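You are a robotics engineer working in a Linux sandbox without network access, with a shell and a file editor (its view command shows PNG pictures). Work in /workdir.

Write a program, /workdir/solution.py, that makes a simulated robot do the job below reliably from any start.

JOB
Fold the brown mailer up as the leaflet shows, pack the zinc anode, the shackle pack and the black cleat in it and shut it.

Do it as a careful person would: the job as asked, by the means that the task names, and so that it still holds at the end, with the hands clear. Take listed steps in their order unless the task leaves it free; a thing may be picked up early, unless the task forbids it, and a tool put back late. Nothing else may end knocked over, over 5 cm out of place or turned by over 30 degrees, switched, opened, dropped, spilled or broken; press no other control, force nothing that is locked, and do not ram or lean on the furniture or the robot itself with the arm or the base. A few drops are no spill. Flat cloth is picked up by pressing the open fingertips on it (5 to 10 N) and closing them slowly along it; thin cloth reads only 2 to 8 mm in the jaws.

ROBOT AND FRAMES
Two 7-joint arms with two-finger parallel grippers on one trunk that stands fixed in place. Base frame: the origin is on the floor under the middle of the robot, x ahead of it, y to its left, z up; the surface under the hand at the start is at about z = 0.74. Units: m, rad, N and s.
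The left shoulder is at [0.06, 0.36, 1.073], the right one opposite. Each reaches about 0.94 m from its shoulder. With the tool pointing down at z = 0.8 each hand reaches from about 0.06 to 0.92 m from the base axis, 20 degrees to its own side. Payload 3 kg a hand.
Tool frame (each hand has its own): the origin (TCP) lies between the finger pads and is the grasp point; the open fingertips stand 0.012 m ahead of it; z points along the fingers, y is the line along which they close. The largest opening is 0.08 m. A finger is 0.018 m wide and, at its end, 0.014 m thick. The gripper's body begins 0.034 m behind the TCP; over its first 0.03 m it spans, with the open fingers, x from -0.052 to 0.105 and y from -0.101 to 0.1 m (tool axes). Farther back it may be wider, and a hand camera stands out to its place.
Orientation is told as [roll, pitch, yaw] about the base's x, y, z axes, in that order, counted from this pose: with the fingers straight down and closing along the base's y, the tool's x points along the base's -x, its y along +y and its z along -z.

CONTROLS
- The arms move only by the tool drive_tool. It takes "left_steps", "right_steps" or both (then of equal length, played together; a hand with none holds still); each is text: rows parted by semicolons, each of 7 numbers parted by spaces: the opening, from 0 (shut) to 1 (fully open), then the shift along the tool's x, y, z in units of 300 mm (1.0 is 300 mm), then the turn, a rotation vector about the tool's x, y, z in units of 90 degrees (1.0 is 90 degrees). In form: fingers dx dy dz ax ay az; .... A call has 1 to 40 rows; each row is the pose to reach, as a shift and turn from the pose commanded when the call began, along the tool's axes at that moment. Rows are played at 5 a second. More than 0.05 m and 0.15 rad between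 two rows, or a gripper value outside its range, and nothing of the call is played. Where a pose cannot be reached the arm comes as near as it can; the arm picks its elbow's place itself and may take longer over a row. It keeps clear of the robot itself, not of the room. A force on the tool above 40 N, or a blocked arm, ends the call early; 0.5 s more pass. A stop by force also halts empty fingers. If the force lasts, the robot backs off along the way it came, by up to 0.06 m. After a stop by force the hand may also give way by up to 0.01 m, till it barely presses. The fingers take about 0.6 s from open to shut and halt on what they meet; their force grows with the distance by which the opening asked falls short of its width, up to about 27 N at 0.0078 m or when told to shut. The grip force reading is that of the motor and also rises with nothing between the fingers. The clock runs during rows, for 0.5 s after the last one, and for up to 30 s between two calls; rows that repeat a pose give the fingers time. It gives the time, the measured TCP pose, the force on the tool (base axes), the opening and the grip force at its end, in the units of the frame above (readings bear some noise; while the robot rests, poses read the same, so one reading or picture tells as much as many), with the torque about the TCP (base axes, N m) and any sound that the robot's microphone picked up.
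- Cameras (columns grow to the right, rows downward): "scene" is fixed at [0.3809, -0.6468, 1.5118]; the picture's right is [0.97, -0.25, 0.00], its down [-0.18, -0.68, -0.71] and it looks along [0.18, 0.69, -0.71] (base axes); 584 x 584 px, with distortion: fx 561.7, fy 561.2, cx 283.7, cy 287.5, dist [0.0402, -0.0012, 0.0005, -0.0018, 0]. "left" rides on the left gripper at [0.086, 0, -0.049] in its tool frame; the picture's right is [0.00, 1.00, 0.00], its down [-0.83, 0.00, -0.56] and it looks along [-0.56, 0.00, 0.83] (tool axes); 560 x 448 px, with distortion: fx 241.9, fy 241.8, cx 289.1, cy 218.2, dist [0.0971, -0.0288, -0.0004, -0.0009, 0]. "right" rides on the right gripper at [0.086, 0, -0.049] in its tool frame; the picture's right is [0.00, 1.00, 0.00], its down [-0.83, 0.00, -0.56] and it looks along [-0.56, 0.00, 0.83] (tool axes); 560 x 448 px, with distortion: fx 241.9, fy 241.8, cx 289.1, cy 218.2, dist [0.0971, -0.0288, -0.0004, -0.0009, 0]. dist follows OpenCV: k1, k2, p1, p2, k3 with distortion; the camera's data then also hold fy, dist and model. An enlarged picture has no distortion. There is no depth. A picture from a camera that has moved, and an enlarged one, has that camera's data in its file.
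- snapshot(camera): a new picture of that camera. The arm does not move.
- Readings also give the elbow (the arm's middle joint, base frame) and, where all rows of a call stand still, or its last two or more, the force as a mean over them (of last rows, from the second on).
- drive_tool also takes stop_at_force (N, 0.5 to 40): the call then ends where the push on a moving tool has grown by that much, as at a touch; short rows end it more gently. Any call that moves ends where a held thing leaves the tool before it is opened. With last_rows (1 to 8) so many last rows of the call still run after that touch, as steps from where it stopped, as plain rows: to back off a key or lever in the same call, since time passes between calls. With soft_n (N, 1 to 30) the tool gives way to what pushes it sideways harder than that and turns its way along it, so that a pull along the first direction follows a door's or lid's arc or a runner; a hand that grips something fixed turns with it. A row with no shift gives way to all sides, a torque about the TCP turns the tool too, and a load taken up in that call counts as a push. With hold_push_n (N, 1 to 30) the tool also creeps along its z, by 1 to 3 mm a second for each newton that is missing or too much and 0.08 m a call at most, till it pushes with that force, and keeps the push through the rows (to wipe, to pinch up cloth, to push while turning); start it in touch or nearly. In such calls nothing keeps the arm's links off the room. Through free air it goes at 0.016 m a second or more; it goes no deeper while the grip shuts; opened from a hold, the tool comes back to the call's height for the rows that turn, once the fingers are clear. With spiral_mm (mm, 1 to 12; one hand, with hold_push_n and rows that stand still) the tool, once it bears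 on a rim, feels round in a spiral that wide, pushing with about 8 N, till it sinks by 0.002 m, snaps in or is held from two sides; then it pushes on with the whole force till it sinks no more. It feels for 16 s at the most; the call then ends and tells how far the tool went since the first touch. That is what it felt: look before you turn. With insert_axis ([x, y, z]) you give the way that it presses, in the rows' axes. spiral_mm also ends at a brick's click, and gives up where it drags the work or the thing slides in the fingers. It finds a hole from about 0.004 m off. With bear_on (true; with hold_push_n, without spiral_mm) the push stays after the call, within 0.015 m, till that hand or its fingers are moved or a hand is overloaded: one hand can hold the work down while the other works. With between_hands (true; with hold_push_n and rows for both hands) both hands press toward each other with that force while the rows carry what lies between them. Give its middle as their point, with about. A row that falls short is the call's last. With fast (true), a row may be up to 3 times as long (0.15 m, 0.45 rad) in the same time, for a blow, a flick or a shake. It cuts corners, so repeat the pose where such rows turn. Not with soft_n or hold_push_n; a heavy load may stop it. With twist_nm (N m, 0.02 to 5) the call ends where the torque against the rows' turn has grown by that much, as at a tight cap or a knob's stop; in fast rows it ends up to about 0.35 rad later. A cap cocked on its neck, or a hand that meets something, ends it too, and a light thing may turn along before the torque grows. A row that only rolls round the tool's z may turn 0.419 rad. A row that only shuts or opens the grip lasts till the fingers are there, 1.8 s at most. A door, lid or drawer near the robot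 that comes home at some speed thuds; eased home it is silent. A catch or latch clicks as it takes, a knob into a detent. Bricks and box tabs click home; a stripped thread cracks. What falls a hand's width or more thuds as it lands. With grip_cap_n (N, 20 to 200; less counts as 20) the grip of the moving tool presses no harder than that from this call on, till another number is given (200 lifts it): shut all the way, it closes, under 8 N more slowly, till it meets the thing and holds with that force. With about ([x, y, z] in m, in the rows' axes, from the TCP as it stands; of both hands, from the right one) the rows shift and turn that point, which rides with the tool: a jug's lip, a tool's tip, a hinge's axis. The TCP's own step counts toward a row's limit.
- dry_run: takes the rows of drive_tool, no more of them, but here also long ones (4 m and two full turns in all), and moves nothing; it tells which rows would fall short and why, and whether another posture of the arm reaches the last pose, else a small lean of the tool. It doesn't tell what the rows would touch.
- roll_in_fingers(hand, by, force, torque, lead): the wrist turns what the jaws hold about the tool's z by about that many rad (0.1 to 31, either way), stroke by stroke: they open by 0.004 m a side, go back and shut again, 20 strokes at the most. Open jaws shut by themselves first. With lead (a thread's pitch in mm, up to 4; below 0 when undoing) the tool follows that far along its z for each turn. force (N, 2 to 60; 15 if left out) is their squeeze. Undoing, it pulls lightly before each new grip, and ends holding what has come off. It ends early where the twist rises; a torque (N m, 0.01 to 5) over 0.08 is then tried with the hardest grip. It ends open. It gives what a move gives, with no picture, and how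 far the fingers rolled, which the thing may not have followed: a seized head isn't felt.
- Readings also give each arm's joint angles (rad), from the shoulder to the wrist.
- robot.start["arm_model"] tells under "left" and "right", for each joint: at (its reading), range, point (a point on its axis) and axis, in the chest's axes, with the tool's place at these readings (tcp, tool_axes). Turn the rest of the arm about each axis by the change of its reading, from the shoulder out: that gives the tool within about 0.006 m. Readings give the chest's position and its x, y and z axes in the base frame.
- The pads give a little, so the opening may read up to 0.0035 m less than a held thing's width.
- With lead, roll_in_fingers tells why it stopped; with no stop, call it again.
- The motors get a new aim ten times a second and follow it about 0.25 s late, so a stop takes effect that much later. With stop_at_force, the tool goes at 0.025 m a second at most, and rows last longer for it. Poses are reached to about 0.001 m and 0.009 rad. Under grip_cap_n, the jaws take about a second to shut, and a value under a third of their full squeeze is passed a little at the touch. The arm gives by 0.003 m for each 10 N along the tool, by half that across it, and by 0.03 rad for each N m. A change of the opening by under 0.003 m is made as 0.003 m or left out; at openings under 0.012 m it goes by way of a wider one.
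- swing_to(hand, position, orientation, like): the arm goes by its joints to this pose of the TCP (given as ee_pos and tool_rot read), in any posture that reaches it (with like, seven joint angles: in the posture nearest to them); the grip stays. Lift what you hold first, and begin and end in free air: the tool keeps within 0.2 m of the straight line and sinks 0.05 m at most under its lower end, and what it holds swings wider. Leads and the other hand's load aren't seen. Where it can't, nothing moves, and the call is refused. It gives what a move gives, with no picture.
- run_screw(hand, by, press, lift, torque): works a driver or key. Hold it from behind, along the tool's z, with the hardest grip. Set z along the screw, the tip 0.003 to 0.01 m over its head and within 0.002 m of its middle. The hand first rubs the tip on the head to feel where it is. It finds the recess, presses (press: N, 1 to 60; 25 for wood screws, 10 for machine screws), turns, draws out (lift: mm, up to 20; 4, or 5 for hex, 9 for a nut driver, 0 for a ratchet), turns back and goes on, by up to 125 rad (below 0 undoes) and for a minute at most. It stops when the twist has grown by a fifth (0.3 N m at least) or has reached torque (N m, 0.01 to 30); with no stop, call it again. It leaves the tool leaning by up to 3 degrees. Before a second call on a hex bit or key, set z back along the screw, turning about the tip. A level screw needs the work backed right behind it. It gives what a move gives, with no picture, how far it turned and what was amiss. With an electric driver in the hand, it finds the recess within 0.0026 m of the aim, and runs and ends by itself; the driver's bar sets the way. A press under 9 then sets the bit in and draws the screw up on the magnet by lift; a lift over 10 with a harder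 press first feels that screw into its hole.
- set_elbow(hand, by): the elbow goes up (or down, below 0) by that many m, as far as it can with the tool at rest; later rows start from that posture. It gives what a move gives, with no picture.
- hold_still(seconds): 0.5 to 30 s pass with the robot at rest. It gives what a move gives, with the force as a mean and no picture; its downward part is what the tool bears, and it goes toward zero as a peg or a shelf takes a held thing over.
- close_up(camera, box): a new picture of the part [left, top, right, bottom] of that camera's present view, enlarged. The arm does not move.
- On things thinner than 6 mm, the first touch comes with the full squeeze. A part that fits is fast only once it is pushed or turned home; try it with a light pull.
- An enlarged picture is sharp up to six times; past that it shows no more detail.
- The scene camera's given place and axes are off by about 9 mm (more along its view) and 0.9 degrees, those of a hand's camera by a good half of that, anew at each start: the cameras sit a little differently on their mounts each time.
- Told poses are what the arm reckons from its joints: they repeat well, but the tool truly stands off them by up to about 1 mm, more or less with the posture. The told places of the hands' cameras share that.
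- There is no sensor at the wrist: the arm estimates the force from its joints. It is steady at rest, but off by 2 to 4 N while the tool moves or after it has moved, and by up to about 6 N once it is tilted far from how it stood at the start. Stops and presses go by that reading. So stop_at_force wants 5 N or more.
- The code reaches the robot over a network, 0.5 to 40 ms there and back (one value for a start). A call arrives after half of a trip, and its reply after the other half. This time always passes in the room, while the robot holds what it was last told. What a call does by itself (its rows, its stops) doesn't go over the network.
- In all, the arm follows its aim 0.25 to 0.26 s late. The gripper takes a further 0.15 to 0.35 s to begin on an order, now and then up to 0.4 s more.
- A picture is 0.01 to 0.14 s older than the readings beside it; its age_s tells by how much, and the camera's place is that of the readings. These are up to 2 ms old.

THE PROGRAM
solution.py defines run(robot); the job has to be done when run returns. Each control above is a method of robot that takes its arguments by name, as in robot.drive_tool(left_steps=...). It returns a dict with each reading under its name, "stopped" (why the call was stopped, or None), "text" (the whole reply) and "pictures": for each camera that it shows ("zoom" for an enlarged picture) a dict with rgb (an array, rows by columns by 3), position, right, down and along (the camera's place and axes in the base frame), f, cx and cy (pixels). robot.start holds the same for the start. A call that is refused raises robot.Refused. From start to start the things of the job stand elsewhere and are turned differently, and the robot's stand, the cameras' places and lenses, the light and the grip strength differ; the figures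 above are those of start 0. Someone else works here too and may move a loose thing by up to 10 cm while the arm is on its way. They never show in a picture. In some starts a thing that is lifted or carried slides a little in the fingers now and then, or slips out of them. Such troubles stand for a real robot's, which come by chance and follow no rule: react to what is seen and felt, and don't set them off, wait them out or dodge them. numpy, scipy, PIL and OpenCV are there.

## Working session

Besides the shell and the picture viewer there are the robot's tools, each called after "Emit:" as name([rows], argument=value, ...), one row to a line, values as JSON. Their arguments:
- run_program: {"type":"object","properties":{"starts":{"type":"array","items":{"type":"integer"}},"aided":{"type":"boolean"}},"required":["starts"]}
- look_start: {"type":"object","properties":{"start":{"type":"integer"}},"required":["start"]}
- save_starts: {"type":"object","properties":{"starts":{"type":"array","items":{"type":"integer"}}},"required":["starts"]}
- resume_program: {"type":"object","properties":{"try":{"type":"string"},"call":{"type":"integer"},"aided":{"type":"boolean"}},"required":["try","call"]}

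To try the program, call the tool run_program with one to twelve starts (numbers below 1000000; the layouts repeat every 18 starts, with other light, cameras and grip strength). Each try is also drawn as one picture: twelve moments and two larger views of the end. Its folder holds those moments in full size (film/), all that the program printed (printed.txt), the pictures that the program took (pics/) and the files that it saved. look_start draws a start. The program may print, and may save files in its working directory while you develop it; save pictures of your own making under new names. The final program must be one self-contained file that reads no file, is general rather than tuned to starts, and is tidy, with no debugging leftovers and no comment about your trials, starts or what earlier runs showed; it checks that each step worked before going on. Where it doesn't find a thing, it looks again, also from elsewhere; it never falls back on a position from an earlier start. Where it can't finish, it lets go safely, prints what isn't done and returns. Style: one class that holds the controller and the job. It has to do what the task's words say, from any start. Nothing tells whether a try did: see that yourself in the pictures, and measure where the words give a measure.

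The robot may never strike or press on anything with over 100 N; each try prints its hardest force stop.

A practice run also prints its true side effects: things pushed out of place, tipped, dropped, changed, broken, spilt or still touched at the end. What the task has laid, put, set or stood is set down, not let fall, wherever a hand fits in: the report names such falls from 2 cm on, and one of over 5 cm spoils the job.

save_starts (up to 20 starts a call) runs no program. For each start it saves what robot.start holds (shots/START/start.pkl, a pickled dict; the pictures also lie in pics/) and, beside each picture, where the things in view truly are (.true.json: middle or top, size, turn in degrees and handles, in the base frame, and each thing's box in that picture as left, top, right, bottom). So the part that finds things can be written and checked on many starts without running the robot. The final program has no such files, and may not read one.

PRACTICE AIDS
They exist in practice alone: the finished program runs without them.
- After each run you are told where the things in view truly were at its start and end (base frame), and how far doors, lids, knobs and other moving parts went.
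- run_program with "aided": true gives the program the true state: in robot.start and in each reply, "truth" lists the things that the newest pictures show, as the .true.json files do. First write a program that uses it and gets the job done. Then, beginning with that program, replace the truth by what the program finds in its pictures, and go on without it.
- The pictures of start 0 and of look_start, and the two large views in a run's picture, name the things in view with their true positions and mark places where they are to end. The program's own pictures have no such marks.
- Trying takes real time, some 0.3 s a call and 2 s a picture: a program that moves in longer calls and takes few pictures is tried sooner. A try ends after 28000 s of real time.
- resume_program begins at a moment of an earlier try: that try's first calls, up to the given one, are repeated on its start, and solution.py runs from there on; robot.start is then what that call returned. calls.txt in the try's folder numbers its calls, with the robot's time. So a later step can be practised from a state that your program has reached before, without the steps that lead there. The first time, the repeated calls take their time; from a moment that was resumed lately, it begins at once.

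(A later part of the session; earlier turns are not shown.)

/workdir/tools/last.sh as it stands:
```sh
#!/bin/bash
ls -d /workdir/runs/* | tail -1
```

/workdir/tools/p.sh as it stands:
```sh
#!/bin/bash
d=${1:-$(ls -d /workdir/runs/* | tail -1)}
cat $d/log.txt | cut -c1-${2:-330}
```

Emit:
run_program(starts=[15], aided=true)

```text
start 15: the program ran to its end; ended at 41 s after 26 calls; force stops 0; side effects: parcel is still touched; picture: runs/027_start15/film.png
truly, at the start (base frame, m): brown mailer middle [0.52, 0.006, 0.741], turned -91.0 degrees; zinc anode middle [0.544, 0.326, 0.748], turned 111.0 degrees; brown mailer inside top [0.524, 0.006, 0.743], turned -91.0 degrees; shackle pack middle [0.606, -0.294, 0.748], turned -60.0 degrees; black cleat middle [0.814, 0.291, 0.748], turned -176.0 degrees; brown mailer right outer wall middle [0.518, -0.119, 0.741], turned to -0.0 degrees (shut 90.0, open 0.0); brown mailer right wall top middle [0.517, -0.154, 0.741], turned to 0.0 degrees (shut 90.0, open 0.0); brown mailer right inner wall middle [0.517, -0.188, 0.741], turned to 0.0 degrees (shut 90.0, open 0.0); brown mailer right front ear middle [0.434, -0.106, 0.741], turned to -0.0 degrees (shut 90.0, open 0.0); brown mailer right back ear middle [0.602, -0.109, 0.741], turned to 0.0 degrees (shut 90.0, open 0.0); brown mailer front wall middle [0.435, 0.007, 0.741], turned to 0.0 degrees (shut 90.0, open 0.0); brown mailer left inner wall middle [0.523, 0.2, 0.741], turned to 0.0 degrees (shut 90.0, open 0.0); brown mailer back wall middle [0.605, 0.005, 0.741], turned to -0.0 degrees (shut 90.0, open 0.0); brown mailer left wall top middle [0.522, 0.166, 0.741], turned to 0.0 degrees (shut 90.0, open 0.0); brown mailer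 right lid wing middle [0.688, -0.102, 0.741], turned to 0.0 degrees (shut 90.0, open 0.0); red pouring cup middle [0.705, 0.448, 0.77], turned -90.0 degrees
truly, at the end (base frame, m): brown mailer middle [0.462, 0.02, 0.741], turned -92.0 degrees; brown mailer inside top [0.466, 0.019, 0.743], turned -92.0 degrees; shackle pack middle [0.606, -0.294, 0.748], turned -60.0 degrees; black cleat middle [0.814, 0.291, 0.748], turned -176.0 degrees; brown mailer left outer wall middle [0.468, 0.144, 0.742], turned to 0.1 degrees (shut 90.0, open 0.0); brown mailer left back ear middle [0.551, 0.13, 0.742], turned to 0.1 degrees (shut 90.0, open 0.0); brown mailer back wall middle [0.548, 0.016, 0.741], turned to 0.0 degrees (shut 90.0, open 0.0); brown mailer left wall top middle [0.469, 0.179, 0.742], turned to 0.0 degrees (shut 90.0, open 0.0); brown mailer left front ear middle [0.383, 0.137, 0.742], turned to 0.0 degrees (shut 90.0, open 0.0); brown mailer front wall middle [0.377, 0.023, 0.742], turned to 0.0 degrees (shut 90.0, open 0.0); brown mailer left inner wall middle [0.47, 0.213, 0.742], turned to -0.0 degrees (shut 90.0, open 0.0); brown mailer left lid wing middle [0.636, 0.118, 0.742], turned to 0.1 degrees (shut 90.0, open 0.0); brown mailer lid middle [0.632, 0.012, 0.742], turned to -0.0 degrees (shut 90.0, open 0.0); brown mailer right outer wall middle [0.457, -0.105, 0.742], turned to 0.0 degrees (shut 90.0, open 0.0); brown mailer right back ear middle [0.542, -0.098, 0.742], turned to 0.0 degrees (shut 90.0, open 0.0); brown mailer right front ear middle [0.374, -0.091, 0.742], turned to 0.0 degrees (shut 90.0, open 0.0)
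truly, parts that move: brown mailer right outer wall turns from 90 (shut) to 0 (open) degrees: -0 at the start, -0 to 0.1 on the way, 0 at the end; brown mailer right wall top turns from 90 (shut) to 0 (open) degrees: 0 at the start, 0 to 0 on the way, 0 at the end; brown mailer right inner wall turns from 90 (shut) to 0 (open) degrees: 0 at the start, 0 to 0 on the way, 0 at the end; brown mailer right front ear turns from 90 (shut) to 0 (open) degrees: -0 at the start, -0 to -0 on the way, 0 at the end; brown mailer right back ear turns from 90 (shut) to 0 (open) degrees: 0 at the start, 0 to 0.2 on the way, 0 at the end; brown mailer front wall turns from 90 (shut) to 0 (open) degrees: 0 at the start, 0 to 0 on the way, 0 at the end; brown mailer left inner wall turns from 90 (shut) to 0 (open) degrees: 0 at the start, 0 to 0 on the way, -0 at the end; brown mailer back wall turns from 90 (shut) to 0 (open) degrees: -0 at the start, -0 to -0 on the way, 0 at the end
```

```bash
cd /workdir; bash tools/p.sh; cp $(bash tools/last.sh)/film.png view/a.png
```

```text
#2 located t2  |  | l(1 -1 -0) r(-0 0 -1)
#9 located t13  | d(1 9 1) -3 t0 | l(1 -1 0) r(-1 1 -2)
#16 located t22  | d(0 5 1) -2 t0 | l(0 -1 -1) r(-1 2 1)
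#23 !!  ["right hand out of reach, approached as far as the arm can: row 2 (row 2: the arm would meet the robot's body; short by 0.03 m and 0.0 rad)"] 
FAILED a pose is out of reach
#26 end t41  | d(0 0 0) 0 t0 | l(-5 2 18) r(1 1 -0) [ 1.   0.6 -0.4  2.1  0.6  0.8 -3. ] [ 0.6 -1.  -0.8  3.  -1.2  0.5 -2.5]
```

View /workdir/view/a.png

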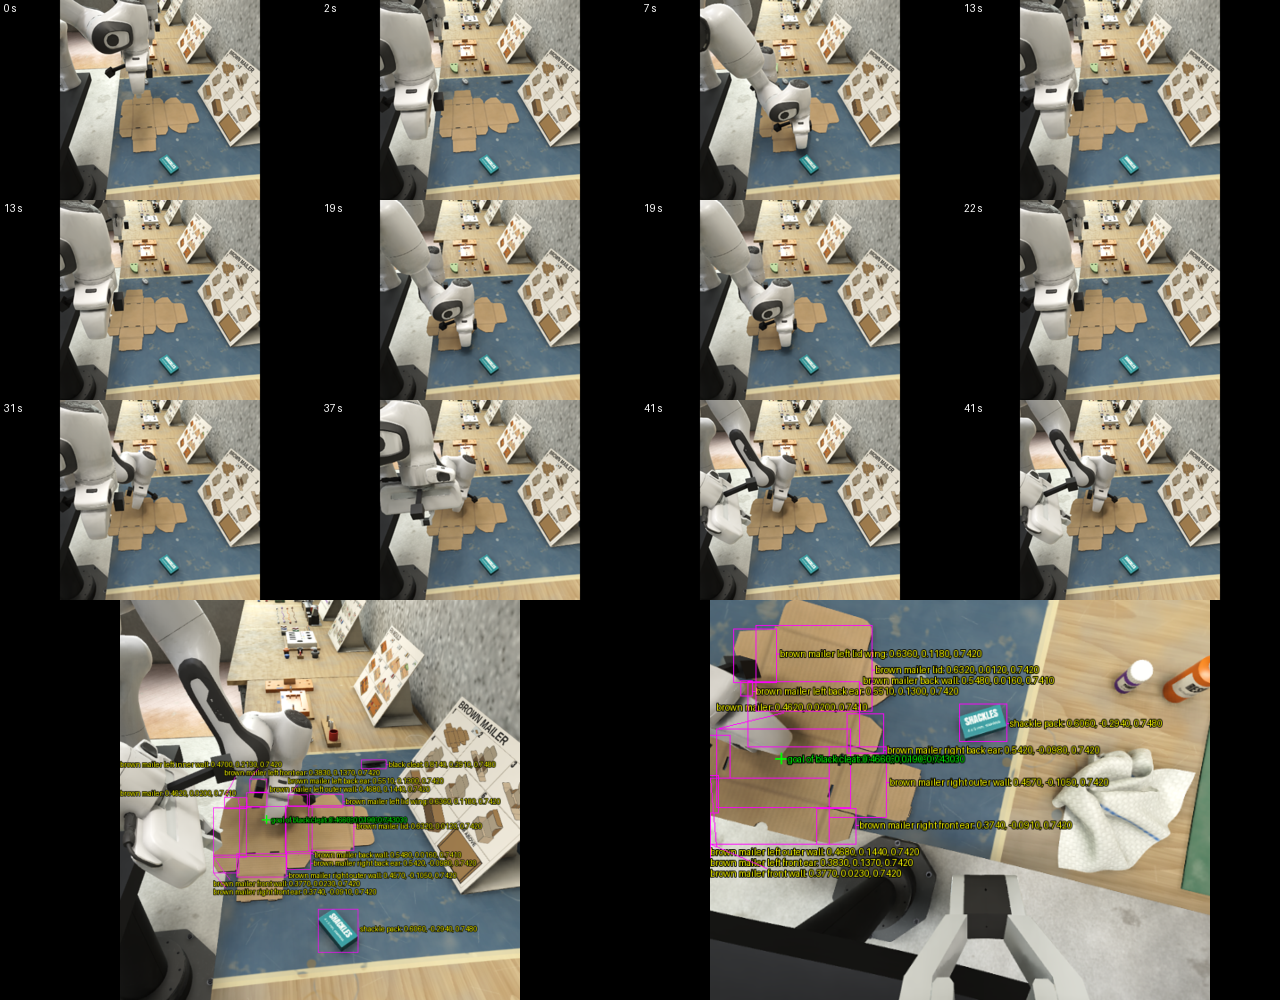

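```bash
cd /workdir && ls . src tools && cat src/a_motion.py
```

```text
.:
pics
runs
shots
solution.py
src
start0
tools
view

src:
a_motion.py
b_fold.py
dev.py

tools:
base.py
des.py
geo.py
handview.py
kin.py
last.sh
mk.sh
model.py
mont.py
p.sh
tile.py
tops.py
import cv2
import numpy as np
from scipy.spatial.transform import Rotation

LEFT, RIGHT = -1, 1
NAME = {LEFT: "left", RIGHT: "right"}
DOWN = np.diag([-1.0, 1.0, -1.0])
TIP = 0.012
CARD = 0.0028
STAND = 0.17


class Failure(Exception):
    """A step did not work."""


class Bump(Failure):
    """A move was stopped or fell short."""


def spin(degrees):
    return Rotation.from_euler("z", degrees, degrees=True).as_matrix()


def attitude(pose):
    """The tool's axes for a pose [x, y, z, yaw, pitch, roll, opening], in m and degrees."""
    return Rotation.from_euler("ZYX", pose[3:6], degrees=True).as_matrix() @ DOWN


def wrap(degrees):
    return (degrees + 180.0) % 360.0 - 180.0


class MailerJob:
    def __init__(self, robot):
        self.robot = robot
        self.reading = robot.start
        self.pose = {}
        for side in NAME:
            self.pose[side] = np.array([0, 0, 0, 0, 0, 0, min(1.0, self.gap(side) / 0.08)])
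            self.sync(side)
        self.table = 0.74
        self.edge = None
        self.centre = None
        self.yaw = None

    # Motion

    def read(self, side, key):
        return np.array(self.reading[f"{NAME[side]}_{key}"], float)

    def gap(self, side):
        return float(self.read(side, "finger_gap"))

    def sync(self, side):
        """Take the measured pose as the commanded one."""
        pose = self.pose[side]
        angles = np.degrees(self.read(side, "tool_rot"))[::-1]
        angles[0] = pose[3] + wrap(angles[0] - pose[3])
        self.pose[side] = np.r_[self.read(side, "ee_pos"), angles, pose[6]]

    def call(self, control, **arguments):
        self.reading = getattr(self.robot, control)(**arguments)
        return self.reading

    def wait(self, seconds):
        self.call("hold_still", seconds=seconds)

    def rows(self, side, poses):
        start, axes = self.pose[side], attitude(self.pose[side])
        return ";".join(" ".join(f"{value:.6f}" for value in (
            pose[6], *(axes.T @ (pose[:3] - start[:3]) / 0.3),
            *(Rotation.from_matrix(axes.T @ attitude(pose)).as_rotvec() / (np.pi / 2)))) for pose in poses)

    def move(self, paths, step=0.045, **options):
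        """Play a list of poses for each hand in paths; step is the longest row, in m."""
        paths = {side: np.atleast_2d(path) for side, path in paths.items()}
        rows = {side: [self.pose[side]] for side in paths}
        for k in range(max(map(len, paths.values()))):
            legs = {side: path[min(k, len(path) - 1)] - rows[side][-1] for side, path in paths.items()}
            count = int(max(max(np.linalg.norm(leg[:3]) / step, np.abs(leg[3:6]).sum() / 8) for leg in legs.values()) + 0.999) or 1
            for side, leg in legs.items():
                first = rows[side][-1]
                rows[side] += [first + leg * (i + 1) / count for i in range(count)]
        total = len(next(iter(rows.values()))) - 1
        size = int(np.ceil(total / np.ceil(total / 20 if self.turns_far(rows) else total / 40)))
        for k in range(1, total + 1, size):
            part = {side: np.clip(rows[side][k:k + size], [-9] * 3 + [-999] * 3 + [0], [9] * 3 + [999] * 3 + [1]) for side in rows}
            self.call("drive_tool", **{f"{NAME[side]}_steps": self.rows(side, part[side]) for side in part}, **options)
            for side in part:
                self.pose[side] = part[side][-1]
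            if self.reading["stopped"] or "out of reach" in self.reading["text"]:
                for side in NAME:
                    self.sync(side)
                if "as much as was asked" in (self.reading["stopped"] or ""):
                    return True
                raise Bump(self.reading["stopped"] or "a pose is out of reach")
        return False

    @staticmethod
    def turns_far(rows):
        return any(np.ptp(np.array(path)[:, 3:6], axis=0).sum() > 160 for path in rows.values())

    def go(self, side, *poses, step=0.045, **options):
        return self.move({side: poses}, step, **options)

    def shifted(self, side, shift=(0, 0, 0), opening=None):
        pose = self.pose[side].copy()
        pose[:3] += shift
        if opening is not None:
            pose[6] = opening
        return pose

    def grip(self, side, opening):
        self.go(side, self.shifted(side, opening=opening))

    @staticmethod
    def aim(point, yaw, pitch=0.0, roll=0.0, opening=0.0, tool=(0, 0, TIP)):
        """The pose that puts the tool's point `tool` on `point`."""
        pose = np.r_[point, yaw, pitch, roll, opening]
        pose[:3] -= attitude(pose) @ tool
        return pose

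    def rest(self, side):
        return np.array([0.42, -side * 0.33, self.table + 0.3, side * 60, 0, 0, 0])

    def retire(self, *sides):
        """Rise straight up and go aside."""
        paths = {}
        for side in sides:
            up = self.pose[side].copy()
            up[2] = max(up[2], self.table + 0.2)
            home = self.rest(side)
            home[3] = side * np.clip(side * up[3], 0, 180)
            paths[side] = [up, home]
        self.move(paths)
        for side in sides:
            self.sync(side)

    def approach(self, side, pose, lift=0.06):
        """Come to `lift` above a pose, turning the hand high up and on its own side."""
        above, high = pose.copy(), pose.copy()
        above[2] += lift
        high[2] = max(above[2], self.table + 0.2)
        turned = self.pose[side].copy()
        turned[3:] = pose[3:]
        self.go(side, turned, high, above)

    def press(self, side, pose, depth=0.005):
        """Hold the card down with the fingertips, which `pose` puts just on it."""
        for attempt in range(4):
            try:
                self.go(side, pose + [0, 0, 0.003, 0, 0, 0, 0], step=0.015)
                self.go(side, pose - [0, 0, 0.001, 0, 0, 0, 0], pose - [0, 0, depth, 0, 0, 0, 0], step=0.0015)
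                return
            except Bump:
                self.go(side, self.shifted(side, (0, 0, 0.01)))
                self.sync(side)
        raise Failure("the card could not be held down")

    # The mailer's frame: u to its right, v from its front wall to its lid, w up from the bench

    def point(self, u, v, w):
        return np.r_[self.centre, self.table] + spin(self.yaw) @ [u, v, w]

    def at(self, side, u, v, w, yaw, pitch=0.0, roll=0.0, opening=0.0, tool=(0, 0, TIP)):
        """A pose at the mailer, whose front faces the robot; given for the right hand, mirrored for the left."""
        return self.aim(self.point(side * u, v, w), side * yaw + wrap(self.yaw + 90), pitch, side * roll, opening,
                        np.array(tool) * [1, side, 1])
```

```bash
cd /workdir && cat src/b_fold.py src/dev.py tools/mk.sh; cat /tmp/job.py
```

```text
    # Sliding and turning the mailer

    def place_for(self, yaw, y, outline):
        """Where the base's middle belongs at this heading: near the robot, far from the leaflet."""
        nearest = (outline @ spin(yaw)[0, :2]).min()
        return np.array([max(STAND + 0.04, self.edge - 0.07) - nearest, y])

    def cage_stroke(self, goal, turn):
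        """The longest part of a turn that two fingertips in opposite inner corners can make."""
        best = None
        for su in (-1, 1):
            for sv in (-1, 1):
                way = []
                for angle in np.linspace(0, turn, int(abs(turn) / 5) + 2):
                    yaw = self.yaw + angle
                    share = np.clip(abs(turn - angle) / 40, 0, 1)
                    centroid = spin(yaw)[1, 1] * 0.055
                    centre = share * self.place_for(yaw, goal[1] - centroid, OUTLINE) + (1 - share) * goal
                    for place in ([self.centre, centre] if not way else [centre]):
                        tips = self.cage_tips(place, yaw, su, sv, 0.0015)
                        spread = tips[LEFT][1] - tips[RIGHT][1]
                        reach = max(np.hypot(tips[side][0] - 0.06, tips[side][1] + side * 0.36) for side in NAME)
                        if spread < 0.13 or reach > 0.785:
                            break
                        way.append((place, yaw))
                    else:
                        continue
                    break
                score = abs(way[-1][1] - self.yaw) + spread if len(way) > 1 else -1
                if score >= 0 and (best is None or score > best[0]):
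                    best = score, su, sv, way
        if best is None:
            raise Failure("the blank is out of reach")
        return best[1:]

    def cage_tips(self, centre, yaw, su, sv, play):
        """Poses of the shut fingertips in the corners between side flaps and ears; (su, sv) is the left hand's."""
        axes = spin(yaw)
        half = np.abs(axes[:2, :2].T) @ [0.0075, 0.012] + 0.0015 + play
        offset = axes @ np.r_[[su, sv] * ([0.140, 0.055] + half), 0]
        middle = np.r_[centre, self.table + 0.0018]
        return {LEFT: self.aim(middle + offset, 0), RIGHT: self.aim(middle - offset, 0)}

    def square_up(self):
        """Slide the flat blank until its front wall faces the robot and overhangs the bench."""
        goal = np.array([self.edge + 0.082, self.lane])
        for attempt in range(5):
            turn = wrap(-90 - self.yaw)
            if abs(turn) < 5 and abs(self.centre[0] - goal[0]) < 0.008 and abs(self.centre[1] - goal[1]) < 0.04:
                return
            su, sv, way = self.cage_stroke(goal, turn)
            wide = self.cage_tips(self.centre, self.yaw, su, sv, 0.008)
            up = np.array([0, 0, 1.0, 0, 0, 0, 0])
            self.move({side: [wide[side] + 0.15 * up, wide[side] + 0.01 * up] for side in NAME})
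            self.move(wide, step=0.004)
            self.move(self.cage_tips(self.centre, self.yaw, su, sv, 0.0015), step=0.003)
            tips = [self.cage_tips(*place, su, sv, 0.0015) for place in way]
            self.move({side: [tip[side] for tip in tips] for side in NAME}, step=0.016)
            self.centre, self.yaw = way[-1]
            wide = self.cage_tips(self.centre, self.yaw, su, sv, 0.006)
            self.move({side: [wide[side], wide[side] + 0.03 * up] for side in NAME}, step=0.015)
            self.retire(LEFT, RIGHT)
            self.locate()
        raise Failure("the blank could not be brought to the bench's edge")

    def wall_grip(self, side, yaw, opening):
        return self.aim(self.point(0, -0.054, 0.038), yaw, opening=opening)

    def carry(self, side, turn, goal, outline):
        """Turn the mailer on the bench by its standing front wall, taking a new grip where the wrist runs out."""
        strokes = int(np.ceil(abs(turn) / 165)) or 1
        heading = self.yaw + turn
        while True:
            turn = heading - self.yaw
            options = [self.yaw + 180 * k for k in range(-3, 4)]
            options = [(np.clip(side * (yaw + turn), -62, 228) * side - yaw, yaw) for yaw in options if -66 <= side * yaw <= 232]
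            part, yaw = max(options, key=lambda option: abs(option[0]))
            self.approach(side, self.wall_grip(side, yaw, 0.6))
            self.go(side, self.wall_grip(side, yaw, 0.6), step=0.02)
            self.grip(side, 0)
            if self.gap(side) < 0.0003:
                raise Failure("the front wall was missed")
            path, first = [], self.yaw
            for angle in np.linspace(0, part, int(abs(part) / 6) + 2)[1:]:
                self.yaw = first + angle
                share = np.clip(abs(heading - self.yaw) / 40, 0, 1)
                self.centre = share * self.place_for(self.yaw, goal[1] - spin(self.yaw)[1, 1] * 0.04, outline) + (1 - share) * goal
                path.append(self.wall_grip(side, yaw + angle, 0))
            self.go(side, *path, step=0.016)
            self.grip(side, 0.6)
            self.go(side, self.shifted(side, (0, 0, 0.07)))
            self.note("carried")
            if abs(heading - self.yaw) < 0.5:
                break
        self.yaw = wrap(self.yaw)
        self.retire(side)

    # Walls

    def raise_front_wall(self):
        hold = self.at(LEFT, 0.055, 0.015, CARD, 180, -18, tool=(0.007, 0, TIP))
        self.approach(LEFT, hold, 0.02)
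        self.press(LEFT, hold)

        def push(angle, radius=0.05):
            turn = np.radians(angle)
            return self.at(RIGHT, 0.055, -0.054 - radius * np.cos(turn) - 0.0015 * np.sin(turn),
                           CARD / 2 + radius * np.sin(turn) - 0.0015 * np.cos(turn),
                           195, np.interp(angle, [0, 60], [38, 48]), tool=(0.008, 0, TIP))

        self.approach(RIGHT, push(-5, 0.085), 0.03)
        self.go(RIGHT, push(-5, 0.085), push(-8), step=0.012)
        self.note("under")
        for a in (20, 60, 100, 135):
            self.go(RIGHT, *[push(angle) for angle in np.linspace(a - 30, a, 7)], step=0.008)
            self.note("front %d" % a)
        self.wait(4)
        self.go(RIGHT, *[push(angle) for angle in range(125, 60, -10)], push(65, 0.09), step=0.02)
        self.note("front done")
        self.retire(RIGHT)
        self.go(LEFT, self.shifted(LEFT, (0, 0, 0.015)), step=0.005)
        self.retire(LEFT)

    def raise_back_wall(self):
        hold = self.aim(self.point(0.19, 0, CARD), self.yaw - 180, -20, 0, 0.8, (0.007, 0, TIP))
        self.approach(LEFT, hold, 0.02)
        self.press(LEFT, hold)

        def push(angle, radius):
            turn = np.radians(angle)
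            point = self.point(-0.04, 0.054 + radius * np.cos(turn) + 0.0015 * np.sin(turn),
                               CARD / 2 + radius * np.sin(turn) - 0.0015 * np.cos(turn))
            return self.aim(point, self.yaw + 115, np.interp(angle, [0, 90], [38, 50]), tool=(0.008, 0, TIP))

        self.approach(RIGHT, push(-1, 0.25), 0.03)
        self.go(RIGHT, push(-1, 0.25), push(-2, 0.205), step=0.012)
        self.note("under")
        reach = lambda angle: np.interp(angle, [100, 135], [0.205, 0.12])
        for a in (15, 30, 45, 60, 75, 90, 105, 120, 135):
            self.go(RIGHT, *[push(angle, reach(angle)) for angle in np.linspace(a - 12, a, 5)], step=0.015)
            self.note("back %d" % a)
        self.wait(4)
        self.go(RIGHT, *[push(angle, reach(angle)) for angle in range(125, 50, -10)], push(50, 0.25), step=0.03)
        self.note("back done")
        self.retire(RIGHT)
        self.go(LEFT, self.shifted(LEFT, (0, 0, 0.015)), step=0.005)
        self.retire(LEFT)


OUTLINE = np.array([(s * u, v) for s in (-1, 1) for u, v in ((0.09, -0.1165), (0.14, -0.1), (0.2255, -0.049), (0.2255, 0.049), (0.135, 0.197), (0.07, 0.275))])
SHORT = {'right':'R','left':'L','front':'F','back':'B','wall':'w','ear':'e','outer':'o','inner':'i','top':'t','lid':'lid','wing':'wg','tuck':'tuck','flap':''}
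np.set_printoptions(precision=3, suppress=True, linewidth=200)
class Dev(MailerJob):
    def __init__(s, robot):
        s.lines = []; s.n = 0; s.th = {}; s.now = {}
        MailerJob.__init__(s, robot)
        s.keep(robot.start)
    def keep(s, r):
        s.now = {t['name']: t for t in r.get('truth', []) or []}
        s.th.update(s.now)
    def call(s, control, **kw):
        s.n += 1
        r = MailerJob.call(s, control, **kw); s.keep(r)
        snd = [l for l in r['text'].split('\n') if 'sound' in l.lower() or 'click' in l or 'thud' in l or 'heard' in l]
        if r.get('stopped') or 'out of reach' in r['text'] or snd:
            s.log('#%d !!' % s.n, (r.get('stopped') or '')[:150], [l[:250] for l in r['text'].split('\n') if 'out of reach' in l] or '', snd or '')
        return r
    def snap(s, *cams):
        for c in cams: s.n += 1; s.keep(s.robot.snapshot(camera=c))
    def log(s, *a): s.lines.append(' '.join(str(x) for x in a))
    def note(s, tag, joints=False):
        a = ' '.join(''.join(SHORT[w] for w in n.split()[2:]) + '=%.0f' % t['now'] for n, t in sorted(s.now.items()) if 'now' in t and 'mailer' in n and abs(t['now']) > 1.4)
        b = s.now.get('brown mailer')
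        if b is None or s.centre is None: b = ''
        else: b = 'd(%.0f %.0f %.0f) %.0f t%s' % (*((np.array(b['centre']) - np.r_[s.centre, 0.741]) * 1e3 @ spin(s.yaw)), wrap(b['yaw'] - s.yaw), b['tilt'])
        f = ' '.join('%s(%.0f %.0f %.0f)' % (NAME[h][0], *s.read(h, 'force')) for h in NAME)
        s.log('#%d %s t%.0f %s | %s | %s' % (s.n, tag, s.reading['time_s'], a, b, f), *([s.read(h, 'joint angles').round(1) for h in NAME] if joints else []))
    def locate(s):
        s.snap('scene')
        s.note('located')
        t = s.th['brown mailer']
        s.centre, s.yaw = np.array(t['centre'][:2]), t['yaw']
        e = [n for n in s.now if 'inner wall' in n and abs(s.now[n]['now']) < 2]
        if len(e) == 2 and all(abs(s.now[n]['centre'][2] - 0.741) < 0.003 for n in e):
            d = np.array(s.now['brown mailer right inner wall']['centre']) - s.now['brown mailer left inner wall']['centre']
            s.yaw = np.degrees(np.arctan2(d[1], d[0]))
def run(robot):
    d = Dev(robot)
    try: job(d)
    except Failure as e:
        d.log('FAILED', e); d.snap('scene', 'left', 'right'); d.note('end', True)
    finally: open('log.txt', 'w').write('\n'.join(d.lines) + '\n')
cd /workdir; cat src/[a-c]_*.py src/dev.py > solution.py; cat >> solution.py; python3 -c "import ast;ast.parse(open('solution.py').read())"
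def job(d):
    d.edge, d.lane = 0.375, 0.02
    d.retire(LEFT, RIGHT)
    d.locate()
    d.square_up()
    d.raise_front_wall()
    d.locate()
    d.carry(LEFT, 160, np.array([max(0.25, d.edge - 0.13) + 0.281, d.lane]), OUTLINE[[2, 3, 4, 5, 8, 9, 10, 11]])
    d.locate()
    d.raise_back_wall()
    d.locate()
```

```bash
cd /workdir && cat tools/model.py tools/des.py tools/kin.py
```

```text
"""Offline clearance model. World = base frame. Box frame: (c, M) with c on the table."""
import sys; sys.path.insert(0, '/workdir/tools')
import numpy as np, cv2
from kin import ARM, rodr
from scipy.spatial import cKDTree
R0 = np.diag([-1.0, 1.0, -1.0])
def unit(v): v = np.array(v, float); return v / np.linalg.norm(v)
def rot(axis, deg): return rodr(unit(axis), np.radians(deg))
def frame(z, x):
    z = unit(z); x = np.array(x, float); x = unit(x - z * (x @ z))
    return np.stack([x, np.cross(z, x), z], 1)
def boxpts(x, y, z, d=0.004):
    g = [np.linspace(a, b, max(2, int(np.ceil(abs(b - a) / d)) + 1)) for a, b in (x, y, z)]
    X, Y, Z = np.meshgrid(*g, indexing='ij')
    m = np.zeros(X.shape, bool); m[[0, -1]] = 1; m[:, [0, -1]] = 1; m[:, :, [0, -1]] = 1
    return np.stack([X[m], Y[m], Z[m]], 1)
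def cyl(r, z0, z1, d=0.005):
    a, z = np.meshgrid(np.arange(0, 6.283, d / r), np.arange(z0, z1 + 1e-6, d))
    return np.stack([r * np.cos(a).ravel(), r * np.sin(a).ravel(), z.ravel()], 1)
def taper(P, axis, z0, z1, s0, s1):
    P = P.copy(); P[:, axis] *= np.interp(P[:, 2], [z0, z1], [s0, s1]); return P
FIXED = {
    'body': taper(boxpts((-1e-3, 1e-3), (-0.103, 0.103), (-0.10, -0.034), 0.004)[:0], 0, 0, 1, 1, 1),
    'block': boxpts((-0.052, -0.028), (-0.015, 0.015), (-0.083, -0.043)),
    'cam': np.r_[boxpts((0.078, 0.112), (-0.014, 0.014), (-0.081, -0.046)), np.linspace([0.03, 0, -0.09], [0.09, 0, -0.07], 15)],
    'l7': np.r_[cyl(0.044, -0.155, -0.10), boxpts((-0.022, 0.022), (-0.09, 0.09), (-0.135, -0.105), 0.006)],
    'l6': cyl(0.046, -0.29, -0.155, 0.008),
}
FIXED['body'] = taper(boxpts((-0.032, 0.032), (-0.103, 0.103), (-0.10, -0.034)), 0, -0.075, -0.034, 1, 0.018 / 0.032)
def hand(g):
    out = dict(FIXED); f = boxpts((-0.009, 0.009), (0, 0.0135), (-0.034, 0.012), 0.002)
    f = taper(f, 1, -0.021, -0.005, 0.025 / 0.0135, 1); f[:, 1] += g * 0.04
    f = np.r_[f, f * [1, -1, 1]]
    out['tip'] = f[f[:, 2] > -0.005]; out['fing'] = f[f[:, 2] <= -0.005]
    return out
def sphere(c, r, n=150):
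    i = np.arange(n) + 0.5; ph = np.arccos(1 - 2 * i / n); th = np.pi * (1 + 5 ** 0.5) * i
    return c + r * np.stack([np.cos(th) * np.sin(ph), np.sin(th) * np.sin(ph), np.cos(ph)], 1)
def capsule(a, b, r):
    return np.concatenate([sphere(p, r) for p in np.linspace(a, b, max(2, int(np.linalg.norm(b - a) / 0.025)))])
def world(h, p, R, g, q=None):
    out = {k: v @ R.T + p for k, v in hand(g).items()}
    if q is not None:
        _, _, P, A = ARM[h].fk(q)
        w = P[5]; fa = unit(P[3] - w); a5 = A[4] * np.sign(A[4] @ fa)
        out['wrist'] = np.r_[capsule(w - 0.075 * A[5], w + 0.075 * A[5], 0.055), capsule(w, P[6] - R[:, 2] * 0.107, 0.05)]
        out['fore'] = np.r_[capsule(w + 0.08 * A[5], w + 0.2 * a5 + 0.06 * A[5], 0.035), capsule(w - 0.08 * A[5], w + 0.2 * a5 - 0.06 * A[5], 0.035), capsule(w + 0.22 * a5, w + 0.384 * a5, 0.06), sphere(P[3], 0.085)]
    return out
T = 0.0028
def mir(p): return p + [(-a, b) for a, b in p[::-1]]
def panels(a):
    """name -> (origin, e1 along the crease, e2 away from it, polygon) in the box frame; a: hinge angles"""
    U, V, Z = np.eye(3); out = {}
    def add(name, o, e1, e2, n, poly):
        t = np.radians(a.get(name, 0)); d = e2 * np.cos(t) + n * np.sin(t); m = n * np.cos(t) - e2 * np.sin(t)
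        out[name] = (o, e1, d, np.array(poly, float)); return o, e1, d, m
    o0 = Z * T / 2
    out['base'] = (o0, U, V, np.array(mir([(0.0935, -0.054), (0.0935, 0.054)])))
    for nm, sv in (('F', -1), ('B', 1)):
        o, e1, d, m = add(nm + 'w', o0 + sv * 0.054 * V, U, sv * V, Z, mir([(0.09, 0), (0.09, 0.0625)]))
        for sn, su in (('L', -1), ('R', 1)):
            add(sn + nm + 'e', o + su * 0.09 * U, d, su * U, m, [(0.003, 0), (0.003, 0.047), (0.006, 0.05), (0.043, 0.05), (0.058, 0.025), (0.059, 0)])
    o, e1, d, m = add('lid', o + 0.0625 * d, U, d, m, mir([(0.082, 0), (0.082, 0.1055)]))
    add('tuck', o + 0.1055 * d, U, d, m, mir([(0.076, 0), (0.076, 0.04), (0.07, 0.051), (0.058, 0.055)]))
    for sn, su in (('L', -1), ('R', 1)):
        add(sn + 'lidwg', o + su * 0.082 * U, d, su * U, m, [(0.003, 0), (0.008, 0.017), (0.02, 0.033), (0.047, 0.053), (0.08, 0.053), (0.1, 0)])
    for sn, su in (('L', -1), ('R', 1)):
        o, e1, d, m = add(sn + 'ow', o0 + su * 0.0935 * U, V, su * U, Z, mir([(0.055, 0), (0.055, 0.0625)]))
        o, e1, d, m = add(sn + 'wt', o + 0.0625 * d, V, d, m, mir([(0.051, 0), (0.051, 0.007)]))
        add(sn + 'iw', o + 0.007 * d, V, d, m, mir([(0.051, 0), (0.049, 0.0605)]))
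    return out
def panel_pts(pn, d=0.002):
    o, e1, e2, poly = pn
    lo, hi = poly.min(0), poly.max(0)
    A, B = np.meshgrid(np.linspace(lo[0], hi[0], int((hi[0] - lo[0]) / d) + 2), np.linspace(lo[1], hi[1], int((hi[1] - lo[1]) / d) + 2))
    Q = np.stack([A.ravel(), B.ravel()], 1); e = np.roll(poly, -1, 0) - poly
    cr = e[None, :, 0] * (Q[:, None, 1] - poly[None, :, 1]) - e[None, :, 1] * (Q[:, None, 0] - poly[None, :, 0])
    Q = Q[(cr >= -1e-9).all(1) | (cr <= 1e-9).all(1)]
    return o + Q[:, :1] * e1 + Q[:, 1:] * e2
def report(hands, c, M, ang, edge=None, lim=0.008, skip=()):
    """hands: {h: parts}; returns text of near things"""
    out = []
    trees = {n: cKDTree(panel_pts(p) @ M.T + c) for n, p in panels(ang).items()}
    for h, parts in hands.items():
        for k, P in parts.items():
            m = P[:, 0] > (edge if edge else -1)
            if m.any() and P[m, 2].min() - 0.74 < lim and k not in ('tip',): out.append('%s.%s-table %.0f' % (h[0], k, 1e3 * (P[m, 2].min() - 0.74)))
            st = np.hypot(np.maximum(P[:, 0] - 0.17, 0), np.maximum(P[:, 2] - 0.74, 0)).min()
            if st < 0.015: out.append('%s.%s-stand %.0f' % (h[0], k, 1e3 * st))
            for n, t in trees.items():
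                if (k, n) in skip: continue
                dd = t.query(P, distance_upper_bound=lim + T)[0].min() - T / 2
                if dd < lim: out.append('%s.%s-%s %.0f' % (h[0], k, n, 1e3 * dd))
    if len(hands) == 2:
        best = min((cKDTree(P).query(np.concatenate(list(hands['right'].values())), distance_upper_bound=0.1)[0].min(), k) for k, P in hands['left'].items())
        if best[0] < 0.09: out.append('HANDS l.%s %.0f' % (best[1], 1e3 * best[0]))
    return ', '.join(out)
def draw(hands, c, M, ang, name, size=420):
    views = []
    for a, b in (((1, 0, 0), (0, 1, 0)), ((1, 0, 0), (0, 0, 1)), ((0, 1, 0), (0, 0, 1))):
        im = np.full((size, size, 3), 255, np.uint8); a, b = np.array(a), np.array(b)
        px = lambda P: np.stack([size / 2 + P @ a * size / 0.6, size * (0.5 if b[1] else 0.8) - P @ b * size / 0.6], -1).astype(int)
        for h, parts in hands.items():
            for P in parts.values():
                for x, y in px((P - c) @ M)[::2]:
                    if 0 <= x < size and 0 <= y < size: im[y, x] = (200, 80, 0) if h == 'left' else (0, 140, 0)
        for n, (o, e1, e2, poly) in panels(ang).items():
            cv2.polylines(im, [px(o + poly[:, :1] * e1 + poly[:, 1:] * e2)], True, (0, 0, 220), 1)
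        views.append(im)
    im = np.hstack(views)
    if name: cv2.imwrite(name, im)
    return im
import sys; sys.path.insert(0, '/workdir/tools')
from model import *
from scipy.spatial.transform import Rotation as Rot
Z = np.array([0, 0, 1.0])
class Sim:
    def __init__(s):
        s.q = {'left': np.array([0.3, 0.2, 0.1, 2.3, 0, 0.7, 0.4]), 'right': np.array([0.3, 0.2, 0.1, 2.3, 0, 0.7, 0.4])}
        s.pose = {h: ARM[h].fk(s.q[h])[:2] + (0,) for h in s.q}; s.err = {h: 0 for h in s.q}
    def go(s, h, p, R, g=None):
        p0, Ra, g0 = s.pose[h]; rv = Rot.from_matrix(Ra.T @ R).as_rotvec()
        n = int(max(np.linalg.norm(p - p0) / 0.05, np.linalg.norm(rv) / 0.15)) + 1
        for k in range(1, n + 1):
            s.q[h], s.err[h] = ARM[h].ik(p0 + (p - p0) * k / n, Ra @ Rot.from_rotvec(rv * k / n).as_matrix(), s.q[h], 30)
        s.pose[h] = (p, R, g0 if g is None else g)
    def hands(s, only=None): return {h: world(h, *s.pose[h], s.q[h]) for h in s.q if only in (None, h)}
    def say(s, tag, c, M, ang, edge, only=None, joints=False, **kw):
        m = {h: np.minimum(s.q[h] - ARM[h].rng[:, 0], ARM[h].rng[:, 1] - s.q[h]) for h in s.q if only in (None, h)}
        j = ' '.join('%s:j%d %.2f%s' % (h[0], m[h].argmin() + 1, m[h].min(), ' ERR %.3f' % s.err[h] if s.err[h] > 0.001 else '') for h in m)
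        print(tag, '|', j, '|', report(s.hands(only), c, M, ang, edge, **kw), [s.q[h].round(1) for h in m] if joints else '')
def tip(p, R, x=0, y=0): return p - R @ np.array([x, y, 0.012])

def ypr(e): return Rot.from_euler('xyz', np.radians(e[::-1])).as_matrix() @ R0
class Sim2(Sim):
    def __init__(s):
        Sim.__init__(s); s.e = {}
        for h, y in (('left', 0.25), ('right', -0.25)):
            Sim.go(s, h, np.array([0.45, y, 1.0]), R0); s.e[h] = np.zeros(3)
    def to(s, h, p, e, g=None, at=(0, 0, 0.012)):
        e = np.array(e, float); p = p - ypr(e) @ np.array(at); p0 = s.pose[h][0]; e0 = s.e[h]
        n = int(np.abs(e - e0).max() / 40) + 1
        for k in range(1, n + 1): s.go(h, p0 + (p - p0) * k / n, ypr(e0 + (e - e0) * k / n), g)
        s.e[h] = e
import numpy as np, pickle
from scipy.spatial.transform import Rotation as Rot
S = pickle.load(open('/workdir/shots/7/start.pkl', 'rb'))
def rodr(a, t):
    K = np.array([[0, -a[2], a[1]], [a[2], 0, -a[0]], [-a[1], a[0], 0]])
    return np.eye(3) + np.sin(t) * K + (1 - np.cos(t)) * K @ K
class Arm:
    def __init__(s, h):
        m = S['arm_model'][h]
        s.at = np.array(m['at']); s.rng = np.array(m['range'])
        s.pt = np.array(m['point']) + [0, 0, 1.073]; s.ax = np.array(m['axis']); s.ax /= np.linalg.norm(s.ax, axis=1)[:, None]
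        s.tcp = np.array(m['tcp']) + [0, 0, 1.073]; s.Rt = np.array(m['tool_axes']).T
    def fk(s, q):
        R = np.eye(3); t = np.zeros(3); P = []; A = []
        for i in range(7):
            P.append(R @ s.pt[i] + t); A.append(R @ s.ax[i])
            Ri = rodr(s.ax[i], q[i] - s.at[i]); t = t + R @ (s.pt[i] - Ri @ s.pt[i]); R = R @ Ri
        return R @ s.tcp + t, R @ s.Rt, np.array(P), np.array(A)
    def ik(s, p, R, q, n=60, pull=None):
        q = np.array(q, float)
        for it in range(n):
            x, Rx, P, A = s.fk(q)
            e = np.r_[p - x, 0.3 * Rot.from_matrix(R @ Rx.T).as_rotvec()]
            if np.linalg.norm(e) < 2e-4 and it > 6: break
            J = np.r_[np.cross(A, x - P).T, 0.3 * A.T]
            free = np.ones(7, bool)
            for _ in range(3):
                Jf = J * free
                G = Jf.T @ np.linalg.inv(Jf @ Jf.T + 2e-4 * np.eye(6))
                z = np.zeros(7); z[2] = 0.3 * (0.07 - q[2])
                z += 1.5 * (np.maximum(0, s.rng[:, 0] + 0.15 - q) - np.maximum(0, q - s.rng[:, 1] + 0.15))
                dq = G @ e + (np.eye(7) - G @ Jf) @ (z * free) * (it < n - 8)
                hit = ((q + dq < s.rng[:, 0]) | (q + dq > s.rng[:, 1])) & free
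                if not hit.any(): break
                free &= ~hit
            q = np.clip(q + dq * min(1, 0.3 / (np.abs(dq).max() + 1e-9)), *s.rng.T)
        return q, np.linalg.norm(e)
ARM = {h: Arm(h) for h in ('left', 'right')}
if __name__ == '__main__':
    R0 = np.diag([-1.0, 1, -1])
    for h in ARM:
        a = ARM[h]
        for yaw in range(-180, 181, 45):
            q = a.at
            for k in np.linspace(0, 1, 8):
                q, e = a.ik(np.array([0.47, 0.05, 0.76]), rodr([0, 0, 1], np.radians(yaw * k)) @ R0, q)
            print(h, yaw, q.round(2), '%.4f' % e)
        for r in (0.7, 0.75, 0.78, 0.8, 0.82):
            print(r, a.ik(a.pt[0] * [1, 1, 0] + [r, 0, 0.76], R0, a.at, 200)[1])
```

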